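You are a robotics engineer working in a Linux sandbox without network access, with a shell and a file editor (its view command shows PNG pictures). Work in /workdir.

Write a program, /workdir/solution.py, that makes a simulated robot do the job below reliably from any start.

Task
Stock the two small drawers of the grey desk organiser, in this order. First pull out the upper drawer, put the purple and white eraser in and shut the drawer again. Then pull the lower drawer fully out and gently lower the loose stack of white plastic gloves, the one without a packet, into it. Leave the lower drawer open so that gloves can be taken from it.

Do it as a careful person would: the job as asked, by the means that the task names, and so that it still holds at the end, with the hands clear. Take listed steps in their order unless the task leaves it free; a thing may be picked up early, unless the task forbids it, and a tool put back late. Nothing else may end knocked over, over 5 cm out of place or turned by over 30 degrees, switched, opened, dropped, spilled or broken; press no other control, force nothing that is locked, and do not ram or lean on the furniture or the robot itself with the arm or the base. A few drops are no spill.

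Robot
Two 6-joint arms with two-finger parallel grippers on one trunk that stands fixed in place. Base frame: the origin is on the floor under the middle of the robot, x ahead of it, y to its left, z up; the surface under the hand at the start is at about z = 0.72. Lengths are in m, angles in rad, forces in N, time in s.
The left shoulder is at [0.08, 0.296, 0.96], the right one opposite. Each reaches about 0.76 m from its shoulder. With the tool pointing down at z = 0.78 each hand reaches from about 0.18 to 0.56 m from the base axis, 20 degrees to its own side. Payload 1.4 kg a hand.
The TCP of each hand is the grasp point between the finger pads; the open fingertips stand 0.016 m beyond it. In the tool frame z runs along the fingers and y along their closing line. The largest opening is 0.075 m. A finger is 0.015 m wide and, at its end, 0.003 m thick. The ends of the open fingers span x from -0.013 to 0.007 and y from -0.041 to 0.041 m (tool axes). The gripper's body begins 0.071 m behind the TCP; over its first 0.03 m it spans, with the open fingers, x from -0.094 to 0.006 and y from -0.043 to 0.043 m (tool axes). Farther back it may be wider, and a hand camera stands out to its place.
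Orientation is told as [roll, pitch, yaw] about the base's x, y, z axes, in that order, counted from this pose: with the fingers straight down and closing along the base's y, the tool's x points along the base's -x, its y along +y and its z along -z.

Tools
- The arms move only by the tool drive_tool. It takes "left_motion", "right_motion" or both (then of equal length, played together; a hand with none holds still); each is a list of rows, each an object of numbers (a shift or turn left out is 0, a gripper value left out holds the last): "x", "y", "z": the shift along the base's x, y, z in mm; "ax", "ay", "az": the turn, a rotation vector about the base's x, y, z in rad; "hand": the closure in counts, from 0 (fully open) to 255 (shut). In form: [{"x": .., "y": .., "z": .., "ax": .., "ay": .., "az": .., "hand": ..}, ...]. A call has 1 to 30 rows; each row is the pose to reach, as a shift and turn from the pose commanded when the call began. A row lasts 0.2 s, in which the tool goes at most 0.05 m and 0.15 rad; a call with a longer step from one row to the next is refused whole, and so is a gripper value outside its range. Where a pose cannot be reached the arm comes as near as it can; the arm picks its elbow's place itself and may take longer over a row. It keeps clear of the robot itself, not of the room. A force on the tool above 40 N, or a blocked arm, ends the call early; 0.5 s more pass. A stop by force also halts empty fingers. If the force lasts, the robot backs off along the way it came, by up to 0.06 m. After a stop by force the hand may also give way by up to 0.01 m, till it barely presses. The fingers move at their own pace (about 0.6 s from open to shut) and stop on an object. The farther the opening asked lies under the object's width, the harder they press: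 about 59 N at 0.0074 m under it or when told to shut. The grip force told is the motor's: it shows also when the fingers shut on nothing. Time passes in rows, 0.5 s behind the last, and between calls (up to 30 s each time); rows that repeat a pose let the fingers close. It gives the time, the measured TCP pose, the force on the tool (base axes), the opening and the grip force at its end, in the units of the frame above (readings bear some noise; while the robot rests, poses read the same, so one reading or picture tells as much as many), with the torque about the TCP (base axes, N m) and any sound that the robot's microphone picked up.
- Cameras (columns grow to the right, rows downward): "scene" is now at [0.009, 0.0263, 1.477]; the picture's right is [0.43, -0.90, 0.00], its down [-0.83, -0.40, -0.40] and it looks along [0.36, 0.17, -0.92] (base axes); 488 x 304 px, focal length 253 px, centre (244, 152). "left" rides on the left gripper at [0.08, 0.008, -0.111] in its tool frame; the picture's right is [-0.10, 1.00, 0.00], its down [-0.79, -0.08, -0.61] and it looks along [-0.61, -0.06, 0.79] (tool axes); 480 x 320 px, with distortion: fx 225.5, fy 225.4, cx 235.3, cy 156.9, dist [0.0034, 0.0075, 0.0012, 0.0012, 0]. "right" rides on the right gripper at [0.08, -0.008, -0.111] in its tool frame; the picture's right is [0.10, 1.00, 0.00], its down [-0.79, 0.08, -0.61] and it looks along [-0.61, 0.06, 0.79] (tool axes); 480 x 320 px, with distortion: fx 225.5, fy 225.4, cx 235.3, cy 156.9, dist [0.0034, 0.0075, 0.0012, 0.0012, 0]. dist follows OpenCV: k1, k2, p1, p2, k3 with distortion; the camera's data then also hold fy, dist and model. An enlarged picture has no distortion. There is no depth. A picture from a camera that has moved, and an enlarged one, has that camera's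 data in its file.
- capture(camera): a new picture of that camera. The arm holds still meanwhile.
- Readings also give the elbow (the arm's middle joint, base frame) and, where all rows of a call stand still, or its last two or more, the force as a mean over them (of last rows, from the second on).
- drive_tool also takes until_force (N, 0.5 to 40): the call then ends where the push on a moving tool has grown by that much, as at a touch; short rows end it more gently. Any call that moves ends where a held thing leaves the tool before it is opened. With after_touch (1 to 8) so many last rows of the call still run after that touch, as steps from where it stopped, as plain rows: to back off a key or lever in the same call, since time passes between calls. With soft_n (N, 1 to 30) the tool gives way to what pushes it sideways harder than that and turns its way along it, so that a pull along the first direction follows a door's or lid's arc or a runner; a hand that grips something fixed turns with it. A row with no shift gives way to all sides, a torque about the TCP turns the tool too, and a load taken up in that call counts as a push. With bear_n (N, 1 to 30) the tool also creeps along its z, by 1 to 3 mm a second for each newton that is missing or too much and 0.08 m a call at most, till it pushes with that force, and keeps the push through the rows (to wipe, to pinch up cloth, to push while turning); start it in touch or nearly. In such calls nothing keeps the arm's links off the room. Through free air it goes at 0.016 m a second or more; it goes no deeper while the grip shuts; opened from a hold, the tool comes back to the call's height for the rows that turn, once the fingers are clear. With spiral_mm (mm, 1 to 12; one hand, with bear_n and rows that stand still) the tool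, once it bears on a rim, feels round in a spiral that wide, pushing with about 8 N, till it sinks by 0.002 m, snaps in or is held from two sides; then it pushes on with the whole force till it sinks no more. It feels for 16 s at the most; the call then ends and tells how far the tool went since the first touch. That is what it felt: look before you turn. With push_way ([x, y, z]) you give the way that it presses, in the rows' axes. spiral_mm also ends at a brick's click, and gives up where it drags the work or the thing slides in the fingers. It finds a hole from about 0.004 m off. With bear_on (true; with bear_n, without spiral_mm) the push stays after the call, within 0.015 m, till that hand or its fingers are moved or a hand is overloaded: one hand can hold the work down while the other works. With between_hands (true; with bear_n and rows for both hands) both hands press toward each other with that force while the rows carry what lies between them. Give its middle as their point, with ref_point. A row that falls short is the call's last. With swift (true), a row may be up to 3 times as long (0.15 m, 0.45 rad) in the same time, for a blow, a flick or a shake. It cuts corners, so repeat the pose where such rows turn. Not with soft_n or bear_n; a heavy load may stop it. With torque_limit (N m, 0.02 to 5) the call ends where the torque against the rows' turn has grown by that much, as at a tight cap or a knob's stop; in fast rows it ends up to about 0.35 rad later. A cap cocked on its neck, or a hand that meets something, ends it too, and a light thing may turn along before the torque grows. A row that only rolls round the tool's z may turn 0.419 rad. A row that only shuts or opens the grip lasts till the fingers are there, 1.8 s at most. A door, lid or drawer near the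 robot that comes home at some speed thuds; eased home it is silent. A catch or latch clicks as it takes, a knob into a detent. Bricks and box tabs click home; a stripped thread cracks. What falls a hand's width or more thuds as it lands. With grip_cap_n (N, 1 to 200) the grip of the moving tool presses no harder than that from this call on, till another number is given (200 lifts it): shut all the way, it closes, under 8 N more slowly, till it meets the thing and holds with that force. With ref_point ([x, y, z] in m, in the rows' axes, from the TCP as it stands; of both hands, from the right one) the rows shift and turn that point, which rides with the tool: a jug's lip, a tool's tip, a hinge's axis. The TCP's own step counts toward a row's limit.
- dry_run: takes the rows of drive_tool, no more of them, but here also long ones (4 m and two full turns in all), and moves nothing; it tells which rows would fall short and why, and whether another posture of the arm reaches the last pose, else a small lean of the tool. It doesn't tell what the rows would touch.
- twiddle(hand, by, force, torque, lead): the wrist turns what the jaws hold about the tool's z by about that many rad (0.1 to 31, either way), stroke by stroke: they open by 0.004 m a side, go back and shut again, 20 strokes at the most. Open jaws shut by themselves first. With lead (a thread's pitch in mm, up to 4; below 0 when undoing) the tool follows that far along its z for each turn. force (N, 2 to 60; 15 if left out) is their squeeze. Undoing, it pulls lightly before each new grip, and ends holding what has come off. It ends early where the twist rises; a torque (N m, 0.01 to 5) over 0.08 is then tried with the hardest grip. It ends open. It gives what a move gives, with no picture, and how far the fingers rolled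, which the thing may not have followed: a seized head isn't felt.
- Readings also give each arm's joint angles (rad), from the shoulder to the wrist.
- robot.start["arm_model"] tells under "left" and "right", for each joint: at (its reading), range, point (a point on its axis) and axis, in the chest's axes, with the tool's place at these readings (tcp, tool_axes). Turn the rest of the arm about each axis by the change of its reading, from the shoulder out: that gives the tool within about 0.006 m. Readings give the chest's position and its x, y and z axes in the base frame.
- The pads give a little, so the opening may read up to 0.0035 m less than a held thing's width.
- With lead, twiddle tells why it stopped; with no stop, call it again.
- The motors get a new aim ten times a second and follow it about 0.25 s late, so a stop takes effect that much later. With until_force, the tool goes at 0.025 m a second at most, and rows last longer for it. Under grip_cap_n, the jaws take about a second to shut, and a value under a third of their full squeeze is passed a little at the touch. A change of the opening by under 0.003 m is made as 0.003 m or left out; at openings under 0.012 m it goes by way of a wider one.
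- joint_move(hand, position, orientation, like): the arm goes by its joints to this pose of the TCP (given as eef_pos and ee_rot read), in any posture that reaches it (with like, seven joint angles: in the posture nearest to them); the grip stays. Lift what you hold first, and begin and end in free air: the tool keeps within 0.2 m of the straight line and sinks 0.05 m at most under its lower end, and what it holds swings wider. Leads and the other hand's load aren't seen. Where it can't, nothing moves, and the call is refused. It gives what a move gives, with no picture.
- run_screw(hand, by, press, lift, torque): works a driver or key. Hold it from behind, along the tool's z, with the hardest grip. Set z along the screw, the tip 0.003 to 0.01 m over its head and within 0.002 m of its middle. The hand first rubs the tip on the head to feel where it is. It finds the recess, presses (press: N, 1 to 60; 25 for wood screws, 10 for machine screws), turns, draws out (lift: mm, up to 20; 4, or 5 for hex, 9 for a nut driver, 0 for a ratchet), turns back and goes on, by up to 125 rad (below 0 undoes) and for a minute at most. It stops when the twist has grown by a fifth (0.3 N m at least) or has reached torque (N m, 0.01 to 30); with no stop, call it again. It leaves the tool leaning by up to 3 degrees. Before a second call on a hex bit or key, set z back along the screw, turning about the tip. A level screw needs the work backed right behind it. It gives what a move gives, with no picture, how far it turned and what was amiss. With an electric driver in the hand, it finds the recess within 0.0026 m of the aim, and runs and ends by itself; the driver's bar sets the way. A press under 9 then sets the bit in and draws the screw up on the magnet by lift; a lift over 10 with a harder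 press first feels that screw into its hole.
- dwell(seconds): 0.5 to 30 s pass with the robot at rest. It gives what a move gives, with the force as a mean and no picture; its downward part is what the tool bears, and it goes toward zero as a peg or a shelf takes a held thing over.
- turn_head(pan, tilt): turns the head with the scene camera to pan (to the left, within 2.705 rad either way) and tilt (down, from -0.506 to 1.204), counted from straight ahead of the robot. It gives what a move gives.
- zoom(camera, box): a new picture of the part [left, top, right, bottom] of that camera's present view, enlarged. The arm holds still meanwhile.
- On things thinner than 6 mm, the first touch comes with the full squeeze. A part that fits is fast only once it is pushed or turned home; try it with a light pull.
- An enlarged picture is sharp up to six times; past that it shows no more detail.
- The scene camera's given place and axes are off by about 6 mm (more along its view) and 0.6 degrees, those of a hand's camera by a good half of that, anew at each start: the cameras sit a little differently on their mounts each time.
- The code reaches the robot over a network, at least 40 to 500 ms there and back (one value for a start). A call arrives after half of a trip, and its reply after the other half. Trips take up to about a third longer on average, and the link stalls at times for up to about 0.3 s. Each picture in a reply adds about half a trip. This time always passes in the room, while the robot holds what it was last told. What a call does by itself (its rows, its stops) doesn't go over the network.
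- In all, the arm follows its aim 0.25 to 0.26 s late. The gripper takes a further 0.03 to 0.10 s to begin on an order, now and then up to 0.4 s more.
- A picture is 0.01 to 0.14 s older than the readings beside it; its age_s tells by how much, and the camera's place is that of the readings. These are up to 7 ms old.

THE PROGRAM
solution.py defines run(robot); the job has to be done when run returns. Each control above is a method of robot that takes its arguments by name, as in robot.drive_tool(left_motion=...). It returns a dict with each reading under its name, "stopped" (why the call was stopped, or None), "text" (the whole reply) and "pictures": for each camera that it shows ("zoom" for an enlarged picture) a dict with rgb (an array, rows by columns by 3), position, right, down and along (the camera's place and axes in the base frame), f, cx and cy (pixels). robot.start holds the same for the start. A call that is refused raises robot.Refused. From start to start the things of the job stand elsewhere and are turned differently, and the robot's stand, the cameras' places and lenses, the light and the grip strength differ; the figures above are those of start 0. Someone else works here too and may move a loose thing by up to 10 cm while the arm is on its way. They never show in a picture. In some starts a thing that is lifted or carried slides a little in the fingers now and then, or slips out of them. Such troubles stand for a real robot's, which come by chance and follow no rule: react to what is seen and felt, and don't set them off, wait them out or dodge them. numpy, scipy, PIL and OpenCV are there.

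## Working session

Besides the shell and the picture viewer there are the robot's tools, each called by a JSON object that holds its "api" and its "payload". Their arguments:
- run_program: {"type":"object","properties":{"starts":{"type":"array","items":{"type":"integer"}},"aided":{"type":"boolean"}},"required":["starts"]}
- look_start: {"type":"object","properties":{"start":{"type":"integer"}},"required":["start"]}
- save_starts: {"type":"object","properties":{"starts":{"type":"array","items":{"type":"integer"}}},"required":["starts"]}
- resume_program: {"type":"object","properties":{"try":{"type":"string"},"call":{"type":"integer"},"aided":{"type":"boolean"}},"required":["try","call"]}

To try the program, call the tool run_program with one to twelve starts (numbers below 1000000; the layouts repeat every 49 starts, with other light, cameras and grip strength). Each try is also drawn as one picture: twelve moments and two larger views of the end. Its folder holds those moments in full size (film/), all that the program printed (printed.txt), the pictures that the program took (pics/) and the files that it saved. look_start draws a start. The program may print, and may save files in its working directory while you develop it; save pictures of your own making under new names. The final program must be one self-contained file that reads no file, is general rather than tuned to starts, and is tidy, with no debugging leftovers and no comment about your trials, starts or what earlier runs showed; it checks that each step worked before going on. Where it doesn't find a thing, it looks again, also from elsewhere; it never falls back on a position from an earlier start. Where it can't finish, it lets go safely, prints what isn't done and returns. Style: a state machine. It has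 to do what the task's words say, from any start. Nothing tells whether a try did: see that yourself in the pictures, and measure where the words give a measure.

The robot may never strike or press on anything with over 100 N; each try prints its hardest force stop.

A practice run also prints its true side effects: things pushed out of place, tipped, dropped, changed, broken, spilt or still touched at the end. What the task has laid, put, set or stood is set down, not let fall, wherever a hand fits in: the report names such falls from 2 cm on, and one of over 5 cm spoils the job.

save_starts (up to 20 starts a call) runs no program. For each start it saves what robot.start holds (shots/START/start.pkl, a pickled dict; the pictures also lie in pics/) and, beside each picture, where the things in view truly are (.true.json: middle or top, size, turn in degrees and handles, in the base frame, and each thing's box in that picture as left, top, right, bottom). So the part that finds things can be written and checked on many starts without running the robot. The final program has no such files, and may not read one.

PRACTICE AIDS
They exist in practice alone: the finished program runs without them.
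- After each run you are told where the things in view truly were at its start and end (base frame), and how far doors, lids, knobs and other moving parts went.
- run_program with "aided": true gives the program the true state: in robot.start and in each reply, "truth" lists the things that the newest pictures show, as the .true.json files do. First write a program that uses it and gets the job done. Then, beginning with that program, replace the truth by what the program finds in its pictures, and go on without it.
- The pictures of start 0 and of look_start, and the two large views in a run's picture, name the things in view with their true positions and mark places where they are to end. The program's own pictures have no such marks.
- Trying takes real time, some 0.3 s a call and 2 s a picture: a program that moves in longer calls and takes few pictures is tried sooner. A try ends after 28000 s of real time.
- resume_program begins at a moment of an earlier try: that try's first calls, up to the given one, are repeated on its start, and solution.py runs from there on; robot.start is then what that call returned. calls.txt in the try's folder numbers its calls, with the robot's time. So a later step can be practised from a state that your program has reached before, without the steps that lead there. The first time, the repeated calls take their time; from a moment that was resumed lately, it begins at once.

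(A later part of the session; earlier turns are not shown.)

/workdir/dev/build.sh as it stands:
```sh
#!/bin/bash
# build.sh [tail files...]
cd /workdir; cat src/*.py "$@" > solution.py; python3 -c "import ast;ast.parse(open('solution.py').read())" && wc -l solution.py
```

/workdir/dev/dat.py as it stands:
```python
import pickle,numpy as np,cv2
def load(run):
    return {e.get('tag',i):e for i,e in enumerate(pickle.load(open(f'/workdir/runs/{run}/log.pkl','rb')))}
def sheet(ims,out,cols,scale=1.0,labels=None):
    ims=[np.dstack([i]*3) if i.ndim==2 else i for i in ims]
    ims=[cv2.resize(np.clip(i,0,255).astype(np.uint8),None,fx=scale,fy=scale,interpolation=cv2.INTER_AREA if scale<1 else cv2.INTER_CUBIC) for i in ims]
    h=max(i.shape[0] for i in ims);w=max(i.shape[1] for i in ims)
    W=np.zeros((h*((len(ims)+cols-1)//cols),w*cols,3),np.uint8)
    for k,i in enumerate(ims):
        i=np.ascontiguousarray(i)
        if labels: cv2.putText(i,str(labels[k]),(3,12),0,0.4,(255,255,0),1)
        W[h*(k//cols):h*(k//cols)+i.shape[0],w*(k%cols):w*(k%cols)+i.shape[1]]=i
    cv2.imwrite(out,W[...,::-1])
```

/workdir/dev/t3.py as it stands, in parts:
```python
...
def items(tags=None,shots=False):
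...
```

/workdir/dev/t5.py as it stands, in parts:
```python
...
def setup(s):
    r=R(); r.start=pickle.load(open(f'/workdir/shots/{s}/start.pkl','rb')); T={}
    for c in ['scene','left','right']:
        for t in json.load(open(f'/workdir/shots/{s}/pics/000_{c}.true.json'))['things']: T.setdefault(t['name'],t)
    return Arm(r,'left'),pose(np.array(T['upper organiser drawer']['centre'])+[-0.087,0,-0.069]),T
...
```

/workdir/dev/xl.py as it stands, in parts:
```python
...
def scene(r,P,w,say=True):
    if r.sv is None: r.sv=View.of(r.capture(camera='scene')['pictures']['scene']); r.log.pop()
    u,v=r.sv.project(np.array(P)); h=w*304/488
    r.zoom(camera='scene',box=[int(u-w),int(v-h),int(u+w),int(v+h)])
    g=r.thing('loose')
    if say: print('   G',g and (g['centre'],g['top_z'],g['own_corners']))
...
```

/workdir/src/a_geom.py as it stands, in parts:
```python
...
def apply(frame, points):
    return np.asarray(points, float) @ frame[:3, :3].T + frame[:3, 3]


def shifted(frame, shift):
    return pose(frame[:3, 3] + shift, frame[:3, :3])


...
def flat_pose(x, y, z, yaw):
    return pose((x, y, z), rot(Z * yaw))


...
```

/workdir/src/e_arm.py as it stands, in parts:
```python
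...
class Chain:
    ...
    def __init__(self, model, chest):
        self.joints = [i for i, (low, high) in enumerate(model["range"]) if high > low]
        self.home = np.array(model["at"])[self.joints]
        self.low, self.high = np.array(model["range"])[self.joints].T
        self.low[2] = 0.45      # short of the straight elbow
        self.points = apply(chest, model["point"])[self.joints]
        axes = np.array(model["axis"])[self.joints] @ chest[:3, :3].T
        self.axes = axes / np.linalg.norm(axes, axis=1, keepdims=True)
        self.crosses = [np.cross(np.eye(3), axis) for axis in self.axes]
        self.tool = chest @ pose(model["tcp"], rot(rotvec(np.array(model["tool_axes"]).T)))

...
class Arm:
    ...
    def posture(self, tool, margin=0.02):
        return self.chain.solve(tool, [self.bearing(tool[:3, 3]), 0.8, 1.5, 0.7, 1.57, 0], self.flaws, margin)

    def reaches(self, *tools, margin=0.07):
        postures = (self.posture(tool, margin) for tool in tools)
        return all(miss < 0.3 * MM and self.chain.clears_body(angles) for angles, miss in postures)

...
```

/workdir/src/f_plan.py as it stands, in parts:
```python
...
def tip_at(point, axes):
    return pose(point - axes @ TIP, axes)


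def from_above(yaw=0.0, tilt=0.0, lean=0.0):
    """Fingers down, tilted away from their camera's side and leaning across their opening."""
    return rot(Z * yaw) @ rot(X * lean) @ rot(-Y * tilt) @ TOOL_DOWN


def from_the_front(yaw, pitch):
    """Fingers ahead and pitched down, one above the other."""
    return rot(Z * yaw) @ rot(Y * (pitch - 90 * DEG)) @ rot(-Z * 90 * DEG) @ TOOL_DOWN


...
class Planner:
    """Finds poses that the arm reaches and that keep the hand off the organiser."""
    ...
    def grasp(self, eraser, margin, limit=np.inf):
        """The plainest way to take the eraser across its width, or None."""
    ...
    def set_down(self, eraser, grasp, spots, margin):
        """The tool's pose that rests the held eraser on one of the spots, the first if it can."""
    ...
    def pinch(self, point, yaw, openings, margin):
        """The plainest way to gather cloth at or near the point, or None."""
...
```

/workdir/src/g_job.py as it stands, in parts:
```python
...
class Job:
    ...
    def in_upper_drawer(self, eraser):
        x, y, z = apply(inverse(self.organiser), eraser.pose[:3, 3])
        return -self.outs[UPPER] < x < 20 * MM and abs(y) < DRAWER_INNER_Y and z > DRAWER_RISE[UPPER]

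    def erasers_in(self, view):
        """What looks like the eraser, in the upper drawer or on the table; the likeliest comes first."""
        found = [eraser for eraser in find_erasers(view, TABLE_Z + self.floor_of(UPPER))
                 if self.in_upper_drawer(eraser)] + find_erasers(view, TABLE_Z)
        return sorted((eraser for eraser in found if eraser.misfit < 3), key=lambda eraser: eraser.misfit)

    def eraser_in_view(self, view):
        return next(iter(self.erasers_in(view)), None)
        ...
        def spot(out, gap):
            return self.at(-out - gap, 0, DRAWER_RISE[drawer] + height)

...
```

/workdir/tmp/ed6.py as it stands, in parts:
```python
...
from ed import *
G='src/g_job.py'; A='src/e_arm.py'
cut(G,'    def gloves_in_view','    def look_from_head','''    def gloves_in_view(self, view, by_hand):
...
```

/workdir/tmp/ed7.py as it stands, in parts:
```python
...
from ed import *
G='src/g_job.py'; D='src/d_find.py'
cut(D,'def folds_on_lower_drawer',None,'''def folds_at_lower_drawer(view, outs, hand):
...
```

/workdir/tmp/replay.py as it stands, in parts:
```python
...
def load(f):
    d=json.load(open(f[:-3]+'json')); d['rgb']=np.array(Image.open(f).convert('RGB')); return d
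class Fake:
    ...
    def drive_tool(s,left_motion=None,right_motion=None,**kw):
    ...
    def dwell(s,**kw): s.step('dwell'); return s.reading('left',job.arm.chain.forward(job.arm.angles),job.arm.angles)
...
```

{"api": "resume_program", "payload": {"try": "029_start6006", "call": 62}}

```text
start 6006: the program ran to its end; ended at 155 s after 18 calls; force stops 0; side effects: none; picture: runs/031_start6006/film.png
truly, at the start (base frame, m): upper organiser drawer middle [0.745, 0.138, 0.789], slid to 0.0 (shut 0.0, open 0.145); eraser middle [0.473, 0.118, 0.726], turned 72.0 degrees; lower organiser drawer middle [0.745, 0.138, 0.739], slid to 0.0 (shut 0.0, open 0.145); loose stack of plastic gloves middle [0.503, -0.071, 0.723], its own corners [[0.436, -0.128, 0.722], [0.568, -0.131, 0.723], [0.559, 0.009, 0.723], [0.428, -0.011, 0.722]], 100% lying open
truly, at the end (base frame, m): upper organiser drawer middle [0.609, 0.14, 0.789], slid to 0.1392 (shut 0.0, open 0.145); eraser middle [0.579, 0.141, 0.786], turned 180.0 degrees; upper drawer top [0.61, 0.14, 0.778], turned -91.0 degrees; lower organiser drawer middle [0.748, 0.138, 0.739], slid to 0.0002 (shut 0.0, open 0.145); loose stack of plastic gloves middle [0.503, -0.071, 0.723], its own corners [[0.436, -0.128, 0.722], [0.568, -0.131, 0.723], [0.559, 0.009, 0.723], [0.428, -0.011, 0.722]], 100% lying open; desk organiser middle [0.752, 0.05, 0.776], turned -91.0 degrees
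truly, parts that move: upper organiser drawer slides from 0 (shut) to 145 (open) mm: 0 at the start, 0 to 139.2 on the way, 139.2 at the end; lower organiser drawer slides from 0 (shut) to 145 (open) mm: 0 at the start, 0 to 0.2 on the way, 0.2 at the end
every row is in reach
dwell 135.4 [0.5835, 0.1466, 0.88] [0.063, -0.356, -0.099] [0.311, 1.14, 0.0, 0.469, 1.196, 1.705, 0.199] [2.6, -0.9, 0.6] None
dwell 136.5 [0.5834, 0.1466, 0.8799] [0.063, -0.356, -0.099] [0.311, 1.14, 0.0, 0.469, 1.196, 1.705, 0.199] [2.5, -1.2, 1.0] None
dwell 137.7 [0.5823, 0.1459, 0.8786] [0.064, -0.349, -0.101] [0.312, 1.145, 0.0, 0.463, 1.204, 1.705, 0.201] [-5.3, 2.3, -0.6] None
dwell 138.9 [0.582, 0.1469, 0.8789] [0.064, -0.347, -0.1] [0.311, 1.15, 0.0, 0.452, 1.211, 1.705, 0.199] [4.8, -1.5, 1.2] None
1 141.2 [0.5788, 0.1482, 0.8739] [0.063, -0.337, -0.099] [0.309, 1.115, 0.0, 0.539, 1.169, 1.702, 0.199] [-8.0, 3.1, -2.0] None
2 142.1 [0.5776, 0.1481, 0.8734] [0.064, -0.335, -0.1] [0.309, 1.108, 0.0, 0.555, 1.162, 1.702, 0.199] [-0.4, 1.2, -1.4] None
3 142.9 [0.5776, 0.1481, 0.8733] [0.064, -0.335, -0.1] [0.309, 1.108, 0.0, 0.555, 1.162, 1.702, 0.199] [-2.1, 0.6, -1.5] None
4 143.8 [0.5769, 0.1478, 0.8787] [0.093, -0.37, -0.155] [0.321, 1.026, 0.0, 0.698, 1.066, 1.723, 0.155] [-13.7, 4.0, -2.2] None
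5 144.7 [0.5689, 0.1488, 0.867] [0.128, -0.358, -0.218] [0.332, 0.979, 0.0, 0.834, 0.986, 1.737, 0.108] [-7.9, 3.7, -3.2] None
6 145.6 [0.5662, 0.1485, 0.8678] [0.162, -0.372, -0.283] [0.344, 0.937, 0.0, 0.916, 0.929, 1.756, 0.058] [-6.6, 2.8, -2.1] None
8 146.6 [0.5601, 0.1479, 0.8675] [0.229, -0.396, -0.403] [0.367, 0.852, 0.0, 1.086, 0.801, 1.785, -0.035] [7.5, -2.2, 0.4] None
10 147.7 [0.5523, 0.1472, 0.8681] [0.302, -0.408, -0.522] [0.389, 0.778, 0.0, 1.23, 0.691, 1.819, -0.124] [5.7, -2.1, -0.2] None
13 149.0 [0.5416, 0.1471, 0.8654] [0.417, -0.41, -0.701] [0.424, 0.688, 0.0, 1.431, 0.518, 1.864, -0.265] [7.0, -2.4, -1.5] None
16 150.3 [0.5309, 0.1471, 0.8648] [0.534, -0.386, -0.869] [0.461, 0.616, 0.0, 1.597, 0.368, 1.916, -0.401] [7.6, -3.9, -1.7] None
20 151.8 [0.5169, 0.1462, 0.8637] [0.682, -0.323, -1.08] [0.51, 0.539, 0.0, 1.798, 0.164, 1.979, -0.592] [4.3, -2.6, -0.2] None
25 153.4 [0.5002, 0.1465, 0.8611] [0.843, -0.209, -1.295] [0.564, 0.48, 0.0, 2.025, -0.11, 2.053, -0.829] [4.8, -3.0, -1.6] None
30 155.1 [0.4831, 0.1462, 0.8594] [0.979, -0.056, -1.461] [0.62, 0.466, 0.0, 2.217, -0.396, 2.129, -1.07] [3.6, -2.1, -0.5] None
```

```bash
cd /workdir; cat > solution.py <<'EOF'
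def run(robot):
    import numpy as np
    np.set_printoptions(precision=3,suppress=True,linewidth=200)
    robot.drive_tool(left_motion=[dict(x=-5*k,z=5*k) for k in range(1,9)])
    robot.drive_tool(left_motion=[dict(x=5,z=0),dict(x=8,z=0)])
    for k in range(16):
        r=robot.drive_tool(left_motion=[dict(x=1.5)])
        out=[r]+[robot.dwell(seconds=0.5) for _ in range(5)]
        q=np.array([o["left_joint angles"] for o in out]); p=np.array([o["left_eef_pos"] for o in out])
        print(k,p[-1],"elbow",q[:,3],"spread mm %.1f"%(np.ptp(p,axis=0).max()*1000),"Fx",[o["left_wrist_force"][0] for o in out],r["stopped"])
    robot.drive_tool(left_motion=[dict(x=-10*k,z=3*k) for k in range(1,5)])
EOF
```

```text
(no output)
```

{"api": "resume_program", "payload": {"try": "029_start6006", "call": 62}}

```text
start 6006: the program ran to its end; ended at 246 s after 99 calls; force stops 0; side effects: none; picture: runs/032_start6006/film.png
truly, at the start (base frame, m): upper organiser drawer middle [0.745, 0.138, 0.789], slid to 0.0 (shut 0.0, open 0.145); eraser middle [0.473, 0.118, 0.726], turned 72.0 degrees; lower organiser drawer middle [0.745, 0.138, 0.739], slid to 0.0 (shut 0.0, open 0.145); loose stack of plastic gloves middle [0.503, -0.071, 0.723], its own corners [[0.436, -0.128, 0.722], [0.568, -0.131, 0.723], [0.559, 0.009, 0.723], [0.428, -0.011, 0.722]], 100% lying open
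truly, at the end (base frame, m): upper organiser drawer middle [0.609, 0.14, 0.789], slid to 0.1392 (shut 0.0, open 0.145); eraser middle [0.579, 0.141, 0.786], turned 180.0 degrees; upper drawer top [0.61, 0.14, 0.778], turned -91.0 degrees; lower organiser drawer middle [0.748, 0.138, 0.739], slid to 0.0002 (shut 0.0, open 0.145); loose stack of plastic gloves middle [0.503, -0.071, 0.723], its own corners [[0.436, -0.128, 0.722], [0.568, -0.131, 0.723], [0.559, 0.009, 0.723], [0.428, -0.011, 0.722]], 100% lying open; desk organiser middle [0.752, 0.05, 0.776], turned -91.0 degrees
truly, parts that move: upper organiser drawer slides from 0 (shut) to 145 (open) mm: 0 at the start, 0 to 139.2 on the way, 139.2 at the end; lower organiser drawer slides from 0 (shut) to 145 (open) mm: 0 at the start, 0 to 0.2 on the way, 0.2 at the end
0 [0.548 0.147 0.918] elbow [0.771 0.77  0.77  0.768 0.768 0.768] spread mm 0.4 Fx [-6.9, -7.6, -6.8, -7.0, -6.5, -6.7] None
1 [0.55  0.147 0.919] elbow [0.754 0.752 0.752 0.75  0.75  0.75 ] spread mm 0.4 Fx [-13.0, -6.4, -6.6, -7.1, -6.4, -5.0] None
2 [0.551 0.147 0.919] elbow [0.728 0.728 0.728 0.728 0.728 0.728] spread mm 0.1 Fx [-5.5, -5.1, -4.0, -4.8, -5.3, -3.9] None
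3 [0.553 0.147 0.919] elbow [0.703 0.703 0.703 0.703 0.703 0.703] spread mm 0.2 Fx [-1.3, -4.4, -4.3, -3.5, -4.8, -4.6] None
4 [0.554 0.146 0.919] elbow [0.677 0.677 0.677 0.677 0.677 0.677] spread mm 0.1 Fx [-4.7, -3.7, -3.5, -3.7, -4.2, -3.5] None
5 [0.555 0.146 0.919] elbow [0.651 0.654 0.654 0.654 0.654 0.654] spread mm 0.3 Fx [-5.8, -5.3, -3.5, -3.7, -3.7, -3.8] None
6 [0.557 0.146 0.918] elbow [0.628 0.628 0.628 0.628 0.628 0.628] spread mm 0.2 Fx [-11.9, -5.0, -5.0, -4.6, -5.6, -4.7] None
7 [0.559 0.145 0.919] elbow [0.592 0.585 0.585 0.585 0.585 0.585] spread mm 0.3 Fx [-0.5, -2.1, -2.2, -1.7, -1.2, -2.6] None
8 [0.56  0.146 0.919] elbow [0.55  0.553 0.553 0.553 0.553 0.553] spread mm 0.5 Fx [2.0, 0.4, 0.7, 0.4, 0.1, 1.0] None
9 [0.561 0.146 0.917] elbow [0.527 0.531 0.531 0.532 0.532 0.532] spread mm 1.1 Fx [8.1, 0.0, 0.6, -0.5, 0.9, 1.3] None
10 [0.562 0.146 0.917] elbow [0.492 0.487 0.489 0.489 0.489 0.489] spread mm 0.9 Fx [-6.9, 1.8, 2.0, 2.6, 1.6, 1.5] None
11 [0.563 0.146 0.915] elbow [0.445 0.463 0.463 0.463 0.463 0.463] spread mm 2.8 Fx [3.3, 1.3, 1.4, 1.3, 1.0, 0.9] None
12 [0.563 0.147 0.908] elbow [0.391 0.398 0.398 0.398 0.398 0.398] spread mm 2.4 Fx [5.5, 7.1, 6.8, 6.5, 6.2, 6.5] None
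13 [0.565 0.147 0.905] elbow [0.319 0.326 0.326 0.326 0.326 0.328] spread mm 1.8 Fx [4.7, 5.0, 4.5, 3.1, 4.6, 3.8] None
14 [0.57  0.146 0.921] elbow [0.321 0.318 0.316 0.316 0.316 0.316] spread mm 5.4 Fx [-6.2, -4.4, -5.2, -5.0, -4.6, -4.5] None
15 [0.57  0.147 0.918] elbow [0.314 0.312 0.312 0.312 0.312 0.311] spread mm 0.2 Fx [-4.0, -4.3, -3.6, -4.6, -4.4, -4.4] None
```

```bash
cd /workdir; dev/build.sh; ls dev shots | head -120 | tr '\n' ' '; echo; python3 - <<'EOF'
import pickle,glob,re
for d in sorted(glob.glob('runs/02[2359]_start*')):
    C=pickle.load(open(d+'/calls.pkl','rb'))
    st=[(int(l.split()[3]),l.split()[1]) for l in open(d+'/trace.txt') if l.startswith('==')]
    low={}
    for i,(n,kw,r) in enumerate(C,1):
        if 'left_joint angles' in r and r['left_joint angles'][3]<0.66:
            s=[b for a,b in st if a<i][-1]; low[s]=min(low.get(s,9),r['left_joint angles'][3])
    print(d[5:],low)
EOF
```

```text
1642 solution.py
dev: an1.py an2.py an3.py an4.py an5.py b1.py b10.py b11.py b12.py b13.py b2.py b3.py b4.py b5.py b6.py b7.py b8.py b9.py bench.py build.sh c3.py c4.py cal1.py cal2.py calls.py dat.py e1.py e2.py e3.py ed.py g1.py g2.py g3.py g4.py g5.py kin.py last.py lib0.py main.py mods.py mont.py multi.py p1.py pp.py rec.py replay.py show.py srch.py sum.sh t1.py t2.py t3.py t4.py t5.py t6.py t7.py tab.py tw1.py tw2.py vis.py x1.py x2.py x3.py x4.py x5.py xl.py  shots: 0 1 10 11 12 13 14 15 16 17 18 19 2 20 21 22 23 24 25 26 27 28 29 3 30 31 32 33 34 35 36 37 38 39 4 40 41 42 43 44 45 46 47 48 5 6 7 8 9 
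022_start57 {}
022_start58 {'stow_gloves': 0.531}
022_start60 {'stow_gloves': 0.538}
022_start63 {}
022_start64 {'stow_eraser': 0.642, 'shut_upper': 0.644, 'stow_gloves': 0.456}
022_start72 {'stow_gloves': 0.559}
022_start73 {}
022_start77 {'stow_eraser': 0.387, 'recover': 0.515, 'fetch_gloves': 0.548, 'stow_gloves': 0.48}
022_start79 {'stow_gloves': 0.515}
022_start80 {}
022_start81 {'stow_gloves': 0.515}
022_start82 {'stow_gloves': 0.527}
023_start77 {'stow_eraser': 0.499, 'shut_upper': 0.438, 'stow_gloves': 0.49}
023_start80 {}
023_start85 {'stow_gloves': 0.546}
023_start86 {'stow_gloves': 0.579}
023_start87 {}
023_start88 {}
023_start89 {'stow_eraser': 0.469, 'shut_upper': 0.501, 'stow_gloves': 0.464}
023_start90 {}
023_start91 {}
023_start92 {'stow_gloves': 0.637}
023_start94 {'stow_gloves': 0.579}
023_start95 {}
025_start100 {'stow_gloves': 0.473}
025_start101 {}
025_start102 {}
025_start103 {}
025_start104 {}
025_start105 {}
025_start107 {'stow_gloves': 0.576}
025_start126 {'stow_eraser': 0.44, 'stow_gloves': 0.51}
025_start96 {}
025_start97 {}
025_start98 {}
025_start99 {}
029_start6006 {'stow_eraser': 0.464, 'stow_gloves': 0.525}
```

```bash
cd /workdir; cat dev/mods.py; ls shots/0 shots/0/pics; python3 -c "
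import json,glob
for t in json.load(open(glob.glob('shots/3/pics/*scene.true.json')[0])): print(t)
" | cut -c1-400; sed -n 1,60p src/f_plan.py; head -50 dev/t7.py
```

```text
import glob,sys,pickle,time
sys.path.insert(0,'/workdir/dev')
for _f in sorted(glob.glob('/workdir/src/*.py')): exec(compile(open(_f).read(),_f,'exec'))
from dat import load,sheet
np.set_printoptions(precision=2,suppress=True,linewidth=170)
def overlay(view,faces,k=2,table=True):
    im=cv2.resize(np.clip(view.rgb*(200/np.percentile(view.rgb,99)),0,255).astype(np.uint8),None,fx=k,fy=k,interpolation=cv2.INTER_CUBIC)
    big=View(im,view.pose,view.f*k,view.cx*k,view.cy*k)
    im[cv2.Canny((np.clip(draw(faces,big,1,table).shade,0,1.25)*200).astype(np.uint8),15,25)>0]=(255,60,0)
    return im
shots/0:
pics
start.pkl

shots/0/pics:
000_left.json
000_left.png
000_left.true.json
000_right.json
000_right.png
000_right.true.json
000_scene.json
000_scene.png
000_scene.true.json
time_s
things
# ---------------------------------------------------------------------------------------------
# Choosing poses for the hand
# ---------------------------------------------------------------------------------------------

# What the hand keeps off, in the organiser's frame: column, bins and wall.
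SOLID_BOXES = [(0, 184, -55, 55, 0, 112.3), (0, 62, -231, -55, 0, 65),
               (62, 184, -231, -55, 0, 112.3), (260, 400, -700, 700, 0, 900)]

# How a thing is taken: tilt leans the hand along it, offset is from its middle to the fingertips.
Grasp = namedtuple("Grasp", "tool opening tilt offset")


def lowest(tool, opening):
    return apply(tool, hand_points(round(opening, 3)))[:, 2].min()


def tip_at(point, axes):
    return pose(point - axes @ TIP, axes)


def from_above(yaw=0.0, tilt=0.0, lean=0.0):
    """Fingers down, tilted away from their camera's side and leaning across their opening."""
    return rot(Z * yaw) @ rot(X * lean) @ rot(-Y * tilt) @ TOOL_DOWN


def from_the_front(yaw, pitch):
    """Fingers ahead and pitched down, one above the other."""
    return rot(Z * yaw) @ rot(Y * (pitch - 90 * DEG)) @ rot(-Z * 90 * DEG) @ TOOL_DOWN


def standing(point, axes, opening):
    """The tool over the point, with its lowest fingertip at the point's height."""
    tool = tip_at(point, axes)
    return shifted(tool, Z * (point[2] - lowest(tool, opening)))


def lookout(tool):
    """The pose, above and behind this one, from which the hand's camera sees where it goes."""
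    return shifted(tool, 30 * MM * Z - 55 * MM * tool[:3, 2])


def cheapest_first(costs, limit=np.inf):
    """The ways to choose one key from each of the dicts, which map choices to costs; cheap ones first."""
    ways = [(sum(cost[key] for cost, key in zip(costs, keys)), keys) for keys in product(*costs)]
    return [keys for total, keys in sorted(ways) if total <= limit]


class Planner:
    """Finds poses that the arm reaches and that keep the hand off the organiser."""

    def __init__(self, arm, organiser, outs):
        self.arm, self.organiser, self.outs = arm, organiser, outs
        walls = [np.array(box[:6]) + np.repeat(drawer_frame(drawer, out)[:3, 3] / MM, 2)
                 for drawer, out in outs.items() for box in DRAWER_BOXES[:-1]]
        boxes = np.array(SOLID_BOXES + walls) * MM
        self.low, self.high = boxes[:, 0::2], boxes[:, 1::2]

    def gap(self, points):
        points = apply(inverse(self.organiser), points)[:, None]
        beyond = np.maximum(np.maximum(self.low - points, points - self.high), 0)
from t5 import *
seen=set()
for s in range(49):
    a,O,T=setup(s); key=tuple(O[:2,3].round(2))
    if key in seen: continue
    seen.add(key); r=[]
    for tilt in (22,12,30,0,38,-12):
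        E=Eraser(flat_pose(0,0,0,0),.0215,.012,0); g=Grasp(None,0,tilt*DEG,0)
        P=Planner(a,O,{UPPER:.138,LOWER:0})
        sp=[apply(O,(-x*.138,0,DRAWER_RISE[UPPER]+DRAWER_FLOOR_Z)) for x in (.55,.61,.48)]
        t=P.set_down(E,g,sp,.011); m=''
        if t is None: t=P.set_down(E,g,sp,.006); m='*'
        r.append('NONE' if t is None else '%d>%d@%d e%.2f%s'%(tilt,round(np.arccos(-t[2,2])/DEG),apply(inverse(O)@t,TIP)[0]/MM,a.posture(shifted(t,.075*Z))[0][2],m))
    print(key,r)
```

```bash
cd /workdir; cat dev/t5.py | head -50; python3 -c "
import json,glob
for t in json.load(open('shots/3/pics/000_scene.true.json'))['things']: print(t)
" | cut -c1-400
```

```text
from mods import *
import json
class R: pass
def setup(s):
    r=R(); r.start=pickle.load(open(f'/workdir/shots/{s}/start.pkl','rb')); T={}
    for c in ['scene','left','right']:
        for t in json.load(open(f'/workdir/shots/{s}/pics/000_{c}.true.json'))['things']: T.setdefault(t['name'],t)
    return Arm(r,'left'),pose(np.array(T['upper organiser drawer']['centre'])+[-0.087,0,-0.069]),T
def desc(g):
    if g is None: return 'NONE'
    return 'tilt %d off %d lean %d'%(round(g.tilt/DEG),round(g.offset/MM),round(np.arcsin(g.tool[2,1])/DEG))
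if __name__=='__main__':
  for s in range(49):
    a,O,T=setup(s); e=T.get('eraser')
    if not e: continue
    E=Eraser(flat_pose(*e['centre'][:2],0.72,e['yaw']*DEG),.0215,.012,0); t0=time.time()
    P=Planner(a,O,{UPPER:.135,LOWER:0}); g=P.grasp(E,0.014,16); P0=Planner(a,O,{UPPER:0,LOWER:0}); g0=g or P0.grasp(E,0.009) or P0.grasp(E,.004)
    t=g and P.set_down(E,g,[apply(O,(-x*MM,0,DRAWER_RISE[UPPER]+DRAWER_FLOOR_Z)) for x in (74,82,65)],0.011)
    G=np.array(T['loose stack of plastic gloves']['centre']); p=Planner(a,O,{UPPER:0,LOWER:.145}).pinch(G,0.07,[0.075],0.01)
    if not g or t is None or not p or abs(np.arccos(-t[2,2])-g.tilt)>.01: print(s,desc(g),'' if g else desc(g0),'place',None if t is None else (round(np.arccos(-t[2,2])/DEG),round(apply(inverse(O)@t,TIP)[0]/MM)),'pinch',p and round(np.arccos(-p[0][2,2])/DEG),'%.1fs'%(time.time()-t0))
{'name': 'upper organiser drawer', 'centre': [0.695, 0.238, 0.789], 'handles': [[0.604, 0.238, 0.82]], 'moves': 'slides', 'axis': [-1.0, 0.0, 0.0], 'now': 0.0, 'shut_open': [0.0, 0.145], 'box': [255, 108, 275, 122]}
{'name': 'eraser', 'centre': [0.489, 0.5, 0.726], 'size': [0.062, 0.022, 0.012], 'yaw': -8.0, 'tilt': 0, 'foot_top_z': [0.72, 0.732], 'box': [200, 118, 211, 128]}
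{'name': 'lower organiser drawer', 'centre': [0.695, 0.238, 0.739], 'handles': [[0.604, 0.238, 0.769]], 'moves': 'slides', 'axis': [-1.0, 0.0, 0.0], 'now': 0.0, 'shut_open': [0.0, 0.145], 'box': [254, 115, 274, 129]}
{'name': 'loose stack of plastic gloves', 'centre': [0.453, 0.029, 0.723], 'corners': [[0.519, -0.03, 0.723], [0.509, 0.109, 0.723], [0.378, 0.089, 0.722], [0.386, -0.028, 0.722]], 'top_z': 0.726, 'own_corners': [[0.386, -0.028, 0.722], [0.519, -0.03, 0.723], [0.509, 0.109, 0.723], [0.378, 0.089, 0.722]], 'lies_open': 1.0, 'box': [272, 151, 309, 186]}
{'name': 'lower drawer', 'top': [0.696, 0.238, 0.728], 'size': [0.092, 0.172], 'yaw': -90.0}
{'name': 'pen', 'centre': [0.638, -0.365, 0.725], 'size': [0.142, 0.012, 0.01], 'yaw': -84.0, 'tilt': 0, 'foot_top_z': [0.72, 0.73]}
{'name': 'pen', 'centre': [0.668, -0.36, 0.725], 'size': [0.142, 0.012, 0.01], 'yaw': -94.0, 'tilt': 0, 'foot_top_z': [0.72, 0.73], 'box': [375, 158, 389, 165]}
{'name': 'marker pen', 'centre': [0.703, -0.37, 0.729], 'size': [0.135, 0.02, 0.018], 'yaw': -87.0, 'tilt': 0, 'foot_top_z': [0.72, 0.738], 'box': [378, 153, 413, 165]}
{'name': 'glue stick', 'centre': [0.75, -0.322, 0.768], 'size': [0.025, 0.024, 0.097], 'yaw': -70.0, 'tilt': 0, 'foot_top_z': [0.72, 0.817], 'box': [382, 135, 401, 151]}
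{'name': 'antiseptic tube', 'centre': [0.8, -0.405, 0.776], 'size': [0.04, 0.026, 0.112], 'yaw': -120.0, 'tilt': 0, 'foot_top_z': [0.72, 0.832], 'box': [401, 131, 428, 150]}
```

```bash
cd /workdir/dev; cat > t8.py <<'EOF'
from t5 import *
from collections import Counter
LOW=float(sys.argv[1]); TILTS=eval(sys.argv[2])
tilt=lambda t: round(np.arccos(-t[2,2])/DEG)
C=Counter(); worst={}
def note(k,v): C[k,v]+=1
def big(k,v): worst[k]=max(worst.get(k,0),round(v*1000,1))
for s in range(49):
  for dx in (0,0.012):
    a,O,T=setup(s); O=shifted(O,X*dx); a.chain.low[2]=LOW; e=T.get('eraser')
    at=lambda *p: apply(O,p)
    if e:
        E=Eraser(flat_pose(e['centre'][0]+dx,e['centre'][1],0.72,e['yaw']*DEG),.0215,.012,0)
        P=Planner(a,O,{UPPER:.14,LOWER:0}); g=P.grasp(E,0.014,16); note('direct',bool(g))
        P0=Planner(a,O,{UPPER:0,LOWER:0}); g=g or P0.grasp(E,0.014,12) or P0.grasp(E,.008); note('grasp tilt',g and round(g.tilt/DEG))
        if g:
            sp=[at(-x*.14,0,DRAWER_RISE[UPPER]+DRAWER_FLOOR_Z) for x in (.55,.61,.48)]
            t=P.set_down(E,g,sp,.011)
            if t is None: t=P.set_down(E,g,sp,.006); note('tight',1)
            note('set_down more',None if t is None else tilt(t)-round(g.tilt/DEG))
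            if t is not None: big('raised miss',a.posture(shifted(t,.075*Z),0.035)[1])
    for d in (UPPER,LOWER):
        big('front miss',a.posture(tip_at(at(0,0,DRAWER_RISE[d]+LIP_Z),from_the_front(0,30*DEG)),0.035)[1])
    G=np.array(T['loose stack of plastic gloves']['centre'])+X*dx; p=Planner(a,O,{UPPER:0,LOWER:.145}).pinch(G,0.07,(0.075,0.055),0.008)
    note('pinch',p and (round(p.tilt/DEG),round(p.offset/MM)))
    for off in (0,0.07):
        cz=TABLE_Z+DRAWER_RIM_Z+GLOVES_HANG+off+0.04; spot=at(-0.45*.145,0,DRAWER_FLOOR_Z+0.015)
        ways=[[tip_at(q,from_above(0,k*DEG)) for q in (np.r_[spot[:2],cz],spot)] for k in TILTS]
        w=next((w for w in ways if a.reaches(*w)),ways[-1]); note('stow tilt %d'%(off*1000),tilt(w[0])); big('above miss %d'%(off*1000),a.posture(w[0],0.035)[1])
        if p: big('lift miss %d'%(off*1000),a.posture(shifted(p.tool,Z*(cz-.72)),0.035)[1])
print(LOW,TILTS)
for k in sorted({k for k,v in C}): print('  ',k,{v:n for (kk,v),n in C.items() if kk==k})
print('  ',worst)
EOF
(python3 t8.py 0.45 "(22,28,34)" > ../tmp/o1.txt &  python3 t8.py 0.57 "(22,28,34)" > ../tmp/o2.txt; wait); cat ../tmp/o1.txt ../tmp/o2.txt
```

```text
0.45 (22, 28, 34)
   direct {True: 88, False: 8}
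   grasp tilt {30: 13, 22: 65, 0: 6, 12: 5, None: 2, -12: 3, 38: 2}
   pinch {(22, 0): 90, (28, 0): 8}
   set_down more {-8: 15, 0: 70, 8: 6, 16: 1, None: 2}
   stow tilt 0 {22: 80, 28: 14, 34: 4}
   stow tilt 70 {22: 56, 28: 18, 34: 24}
   tight {1: 2}
   {'raised miss': 0, 'front miss': 0, 'above miss 0': 0, 'lift miss 0': 16.8, 'above miss 70': 3.9, 'lift miss 70': 33.6}
0.57 (22, 28, 34)
   direct {True: 88, False: 8}
   grasp tilt {30: 14, 22: 64, 0: 6, 12: 5, None: 2, -12: 3, 38: 2}
   pinch {(22, 0): 88, (28, 0): 6, (34, 0): 4}
   set_down more {-8: 16, 0: 69, 8: 6, 16: 1, None: 2}
   stow tilt 0 {22: 74, 28: 20, 34: 4}
   stow tilt 70 {22: 39, 28: 35, 34: 24}
   tight {1: 2}
   {'raised miss': 0, 'front miss': 0, 'above miss 0': 0, 'lift miss 0': 16.8, 'above miss 70': 6.4, 'lift miss 70': 34.5}
```

```bash
cd /workdir; python3 - <<'EOF'
def sub(f,a,b):
    s=open(f).read(); assert s.count(a)==1,(f,a); open(f,'w').write(s.replace(a,b))
sub('src/e_arm.py',"self.low[2] = 0.45      # short of the straight elbow","self.low[2] = 0.57      # short of the straight elbow, near which the arm sags and jerks")
sub('src/g_job.py','''        """What looks like the eraser, in the upper drawer or on the table; the likeliest comes first."""
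''','''        """What looks like the eraser, the likeliest first; the upper drawer hides the table under it."""
''')
sub('src/g_job.py','''        return sorted((eraser for eraser in found if eraser.misfit < 3), key=lambda eraser: eraser.misfit)
''','''        return sorted((eraser for eraser in found if eraser.misfit < 3),
                      key=lambda eraser: (not self.in_upper_drawer(eraser), eraser.misfit))
''')
EOF
dev/build.sh dev/rec.py dev/main.py
```

```text
1722 solution.py
```

{"api": "run_program", "payload": {"starts": [6006,126,89,77,64,100]}}

```text
start 6006: the program ran to its end; ended at 565 s after 250 calls; force stops 0; side effects: none; picture: runs/033_start6006/film.png
truly, at the start (base frame, m): upper organiser drawer middle [0.745, 0.138, 0.789], slid to 0.0 (shut 0.0, open 0.145); eraser middle [0.473, 0.118, 0.726], turned 72.0 degrees; lower organiser drawer middle [0.745, 0.138, 0.739], slid to 0.0 (shut 0.0, open 0.145); loose stack of plastic gloves middle [0.503, -0.071, 0.723], its own corners [[0.436, -0.128, 0.722], [0.568, -0.131, 0.723], [0.559, 0.009, 0.723], [0.428, -0.011, 0.722]], 100% lying open
truly, at the end (base frame, m): upper organiser drawer middle [0.746, 0.14, 0.789], slid to 0.0 (shut 0.0, open 0.145); eraser middle [0.722, 0.139, 0.786], turned 180.0 degrees; lower organiser drawer middle [0.601, 0.142, 0.739], slid to 0.145 (shut 0.0, open 0.145); loose stack of plastic gloves middle [0.572, -0.097, 0.729], its own corners [[0.518, -0.129, 0.722], [0.632, -0.161, 0.725], [0.59, -0.04, 0.722], [0.509, -0.03, 0.732]], 85% lying open; lower drawer top [0.602, 0.142, 0.728], turned -91.0 degrees
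truly, parts that move: upper organiser drawer slides from 0 (shut) to 145 (open) mm: 0 at the start, 0 to 140.2 on the way, 0 at the end; lower organiser drawer slides from 0 (shut) to 145 (open) mm: 0 at the start, 0 to 145 on the way, 145 at the end
Trouble while picking up the gloves: stopped in row 2 (left hand): the arm was blocked; the commanded pose is now the measured one.
Trouble while picking up the gloves: stopped in row 4 (left hand): the arm was blocked; the commanded pose is now the measured one.
Trouble while picking up the gloves: stopped in row 2 (left hand): the arm was blocked; the commanded pose is now the measured one.
Trouble while picking up the gloves: stopped in row 4 (left hand): the arm was blocked; the commanded pose is now the measured one.
Trouble while picking up the gloves: stopped in row 2 (left hand): the arm was blocked; the commanded pose is now the measured one.
Trouble while picking up the gloves: the gloves are no longer where they were.
Trouble while picking up the gloves: the gloves are no longer where they were.
Trouble while picking up the gloves: the gloves are no longer where they were.
Trouble while picking up the gloves: stopped in row 2 (left hand): the arm was blocked; the commanded pose is now the measured one.
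Trouble while picking up the gloves: stopped in row 4 (left hand): the arm was blocked (hand on something outside); the commanded pose is now the measured one.
Trouble while picking up the gloves: the gloves are no longer where they were.
Not done: the gloves are not wholly in the lower drawer.

start 126: the program ran to its end; ended at 234 s after 95 calls; force stops 0; side effects: none; picture: runs/033_start126/film.png
truly, at the start (base frame, m): upper organiser drawer middle [0.745, 0.138, 0.789], slid to 0.0 (shut 0.0, open 0.145); eraser middle [0.473, 0.118, 0.726], turned 72.0 degrees; lower organiser drawer middle [0.745, 0.138, 0.739], slid to 0.0 (shut 0.0, open 0.145); loose stack of plastic gloves middle [0.503, -0.071, 0.723], its own corners [[0.436, -0.128, 0.722], [0.569, -0.13, 0.723], [0.559, 0.009, 0.723], [0.428, -0.011, 0.722]], 100% lying open
truly, at the end (base frame, m): upper organiser drawer middle [0.744, 0.14, 0.789], slid to 0.0002 (shut 0.0, open 0.145); eraser middle [0.721, 0.142, 0.786], turned -180.0 degrees; lower organiser drawer middle [0.599, 0.142, 0.739], slid to 0.145 (shut 0.0, open 0.145); loose stack of plastic gloves middle [0.588, 0.14, 0.739], its own corners [[0.54, 0.108, 0.731], [0.66, 0.101, 0.734], [0.598, 0.186, 0.767], [0.52, 0.187, 0.736]], 81% lying open; lower drawer top [0.6, 0.142, 0.728], turned -91.0 degrees
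truly, parts that move: upper organiser drawer slides from 0 (shut) to 145 (open) mm: 0 at the start, 0 to 140.7 on the way, 0.2 at the end; lower organiser drawer slides from 0 (shut) to 145 (open) mm: 0 at the start, 0 to 145 on the way, 145 at the end
Done: the eraser is in the shut upper drawer and the gloves are in the open lower one.

start 89: the program ran to its end; ended at 217 s after 90 calls; force stops 0; side effects: none; picture: runs/033_start89/film.png
truly, at the start (base frame, m): upper organiser drawer middle [0.745, 0.138, 0.789], slid to 0.0 (shut 0.0, open 0.145); eraser middle [0.565, 0.383, 0.726], turned 2.0 degrees; lower organiser drawer middle [0.745, 0.138, 0.739], slid to 0.0 (shut 0.0, open 0.145); loose stack of plastic gloves middle [0.503, -0.071, 0.723], its own corners [[0.436, -0.128, 0.722], [0.568, -0.131, 0.723], [0.559, 0.009, 0.723], [0.428, -0.011, 0.722]], 100% lying open
truly, at the end (base frame, m): upper organiser drawer middle [0.749, 0.139, 0.789], slid to 0.0 (shut 0.0, open 0.145); eraser middle [0.707, 0.14, 0.786], turned -2.0 degrees; lower organiser drawer middle [0.604, 0.144, 0.739], slid to 0.145 (shut 0.0, open 0.145); loose stack of plastic gloves middle [0.596, 0.141, 0.742], its own corners [[0.536, 0.146, 0.731], [0.638, 0.098, 0.731], [0.641, 0.187, 0.732], [0.533, 0.19, 0.732]], 78% lying open; lower drawer top [0.605, 0.144, 0.728], turned -92.0 degrees
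truly, parts that move: upper organiser drawer slides from 0 (shut) to 145 (open) mm: 0 at the start, 0 to 141.1 on the way, 0 at the end; lower organiser drawer slides from 0 (shut) to 145 (open) mm: 0 at the start, 0 to 145 on the way, 145 at the end
Done: the eraser is in the shut upper drawer and the gloves are in the open lower one.

start 77: the program ran to its end; ended at 283 s after 109 calls; force stops 0; side effects: none; picture: runs/033_start77/film.png
truly, at the start (base frame, m): upper organiser drawer middle [0.745, 0.138, 0.789], slid to 0.0 (shut 0.0, open 0.145); eraser middle [0.473, 0.118, 0.726], turned 72.0 degrees; lower organiser drawer middle [0.745, 0.138, 0.739], slid to 0.0 (shut 0.0, open 0.145); loose stack of plastic gloves middle [0.503, -0.071, 0.723], its own corners [[0.436, -0.128, 0.722], [0.568, -0.131, 0.723], [0.559, 0.009, 0.723], [0.428, -0.011, 0.722]], 100% lying open
truly, at the end (base frame, m): upper organiser drawer middle [0.746, 0.139, 0.789], slid to 0.0 (shut 0.0, open 0.145); eraser middle [0.723, 0.136, 0.786], turned 178.0 degrees; lower organiser drawer middle [0.601, 0.142, 0.739], slid to 0.145 (shut 0.0, open 0.145); loose stack of plastic gloves middle [0.591, 0.14, 0.74], its own corners [[0.539, 0.098, 0.732], [0.657, 0.096, 0.732], [0.622, 0.184, 0.731], [0.52, 0.187, 0.731]], 78% lying open; lower drawer top [0.602, 0.142, 0.728], turned -91.0 degrees
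truly, parts that move: upper organiser drawer slides from 0 (shut) to 145 (open) mm: 0 at the start, 0 to 138.1 on the way, 0 at the end; lower organiser drawer slides from 0 (shut) to 145 (open) mm: 0 at the start, 0 to 145 on the way, 145 at the end
Done: the eraser is in the shut upper drawer and the gloves are in the open lower one.

start 64: the program ran to its end; ended at 213 s after 90 calls; force stops 0; side effects: none; picture: runs/033_start64/film.png
truly, at the start (base frame, m): upper organiser drawer middle [0.745, 0.138, 0.789], slid to 0.0 (shut 0.0, open 0.145); eraser middle [0.364, 0.418, 0.726], turned 50.0 degrees; lower organiser drawer middle [0.745, 0.138, 0.739], slid to 0.0 (shut 0.0, open 0.145); loose stack of plastic gloves middle [0.503, -0.071, 0.723], its own corners [[0.436, -0.128, 0.722], [0.568, -0.131, 0.723], [0.559, 0.009, 0.723], [0.428, -0.011, 0.722]], 100% lying open
truly, at the end (base frame, m): upper organiser drawer middle [0.748, 0.14, 0.789], slid to 0.0 (shut 0.0, open 0.145); eraser middle [0.728, 0.139, 0.786], turned -3.0 degrees; lower organiser drawer middle [0.604, 0.145, 0.739], slid to 0.1446 (shut 0.0, open 0.145); loose stack of plastic gloves middle [0.595, 0.144, 0.743], its own corners [[0.541, 0.108, 0.732], [0.653, 0.099, 0.733], [0.624, 0.187, 0.732], [0.524, 0.192, 0.742]], 78% lying open; lower drawer top [0.605, 0.145, 0.728], turned -92.0 degrees
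truly, parts that move: upper organiser drawer slides from 0 (shut) to 145 (open) mm: 0 at the start, 0 to 139.7 on the way, 0 at the end; lower organiser drawer slides from 0 (shut) to 145 (open) mm: 0 at the start, 0 to 145 on the way, 144.6 at the end
Done: the eraser is in the shut upper drawer and the gloves are in the open lower one.

start 100: the program ran to its end; ended at 357 s after 156 calls; force stops 0; side effects: none; picture: runs/033_start100/film.png
truly, at the start (base frame, m): upper organiser drawer middle [0.695, 0.188, 0.789], slid to 0.0 (shut 0.0, open 0.145); eraser middle [0.454, 0.311, 0.726], turned 24.0 degrees; lower organiser drawer middle [0.695, 0.188, 0.739], slid to 0.0 (shut 0.0, open 0.145); loose stack of plastic gloves middle [0.453, -0.021, 0.723], its own corners [[0.386, -0.078, 0.722], [0.519, -0.08, 0.723], [0.509, 0.059, 0.723], [0.378, 0.039, 0.722]], 100% lying open
truly, at the end (base frame, m): upper organiser drawer middle [0.701, 0.191, 0.789], slid to 0.0 (shut 0.0, open 0.145); eraser middle [0.672, 0.192, 0.786], turned -3.0 degrees; lower organiser drawer middle [0.556, 0.199, 0.739], slid to 0.145 (shut 0.0, open 0.145); loose stack of plastic gloves middle [0.544, 0.201, 0.74], its own corners [[0.495, 0.157, 0.731], [0.588, 0.152, 0.731], [0.589, 0.242, 0.732], [0.482, 0.247, 0.731]], 80% lying open; lower drawer top [0.557, 0.199, 0.728], turned -93.0 degrees; packet of large gloves middle [0.561, 0.592, 0.723], its own corners [[0.447, 0.5, 0.721], [0.563, 0.505, 0.72], [0.563, 0.68, 0.72], [0.449, 0.684, 0.726]], 75% lying open
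truly, parts that move: upper organiser drawer slides from 0 (shut) to 145 (open) mm: 0 at the start, 0 to 140 on the way, 0 at the end; lower organiser drawer slides from 0 (shut) to 145 (open) mm: 0 at the start, 0 to 145 on the way, 145 at the end
Trouble while picking up the eraser: the eraser is no longer where it was.
Done: the eraser is in the shut upper drawer and the gloves are in the open lower one.
```

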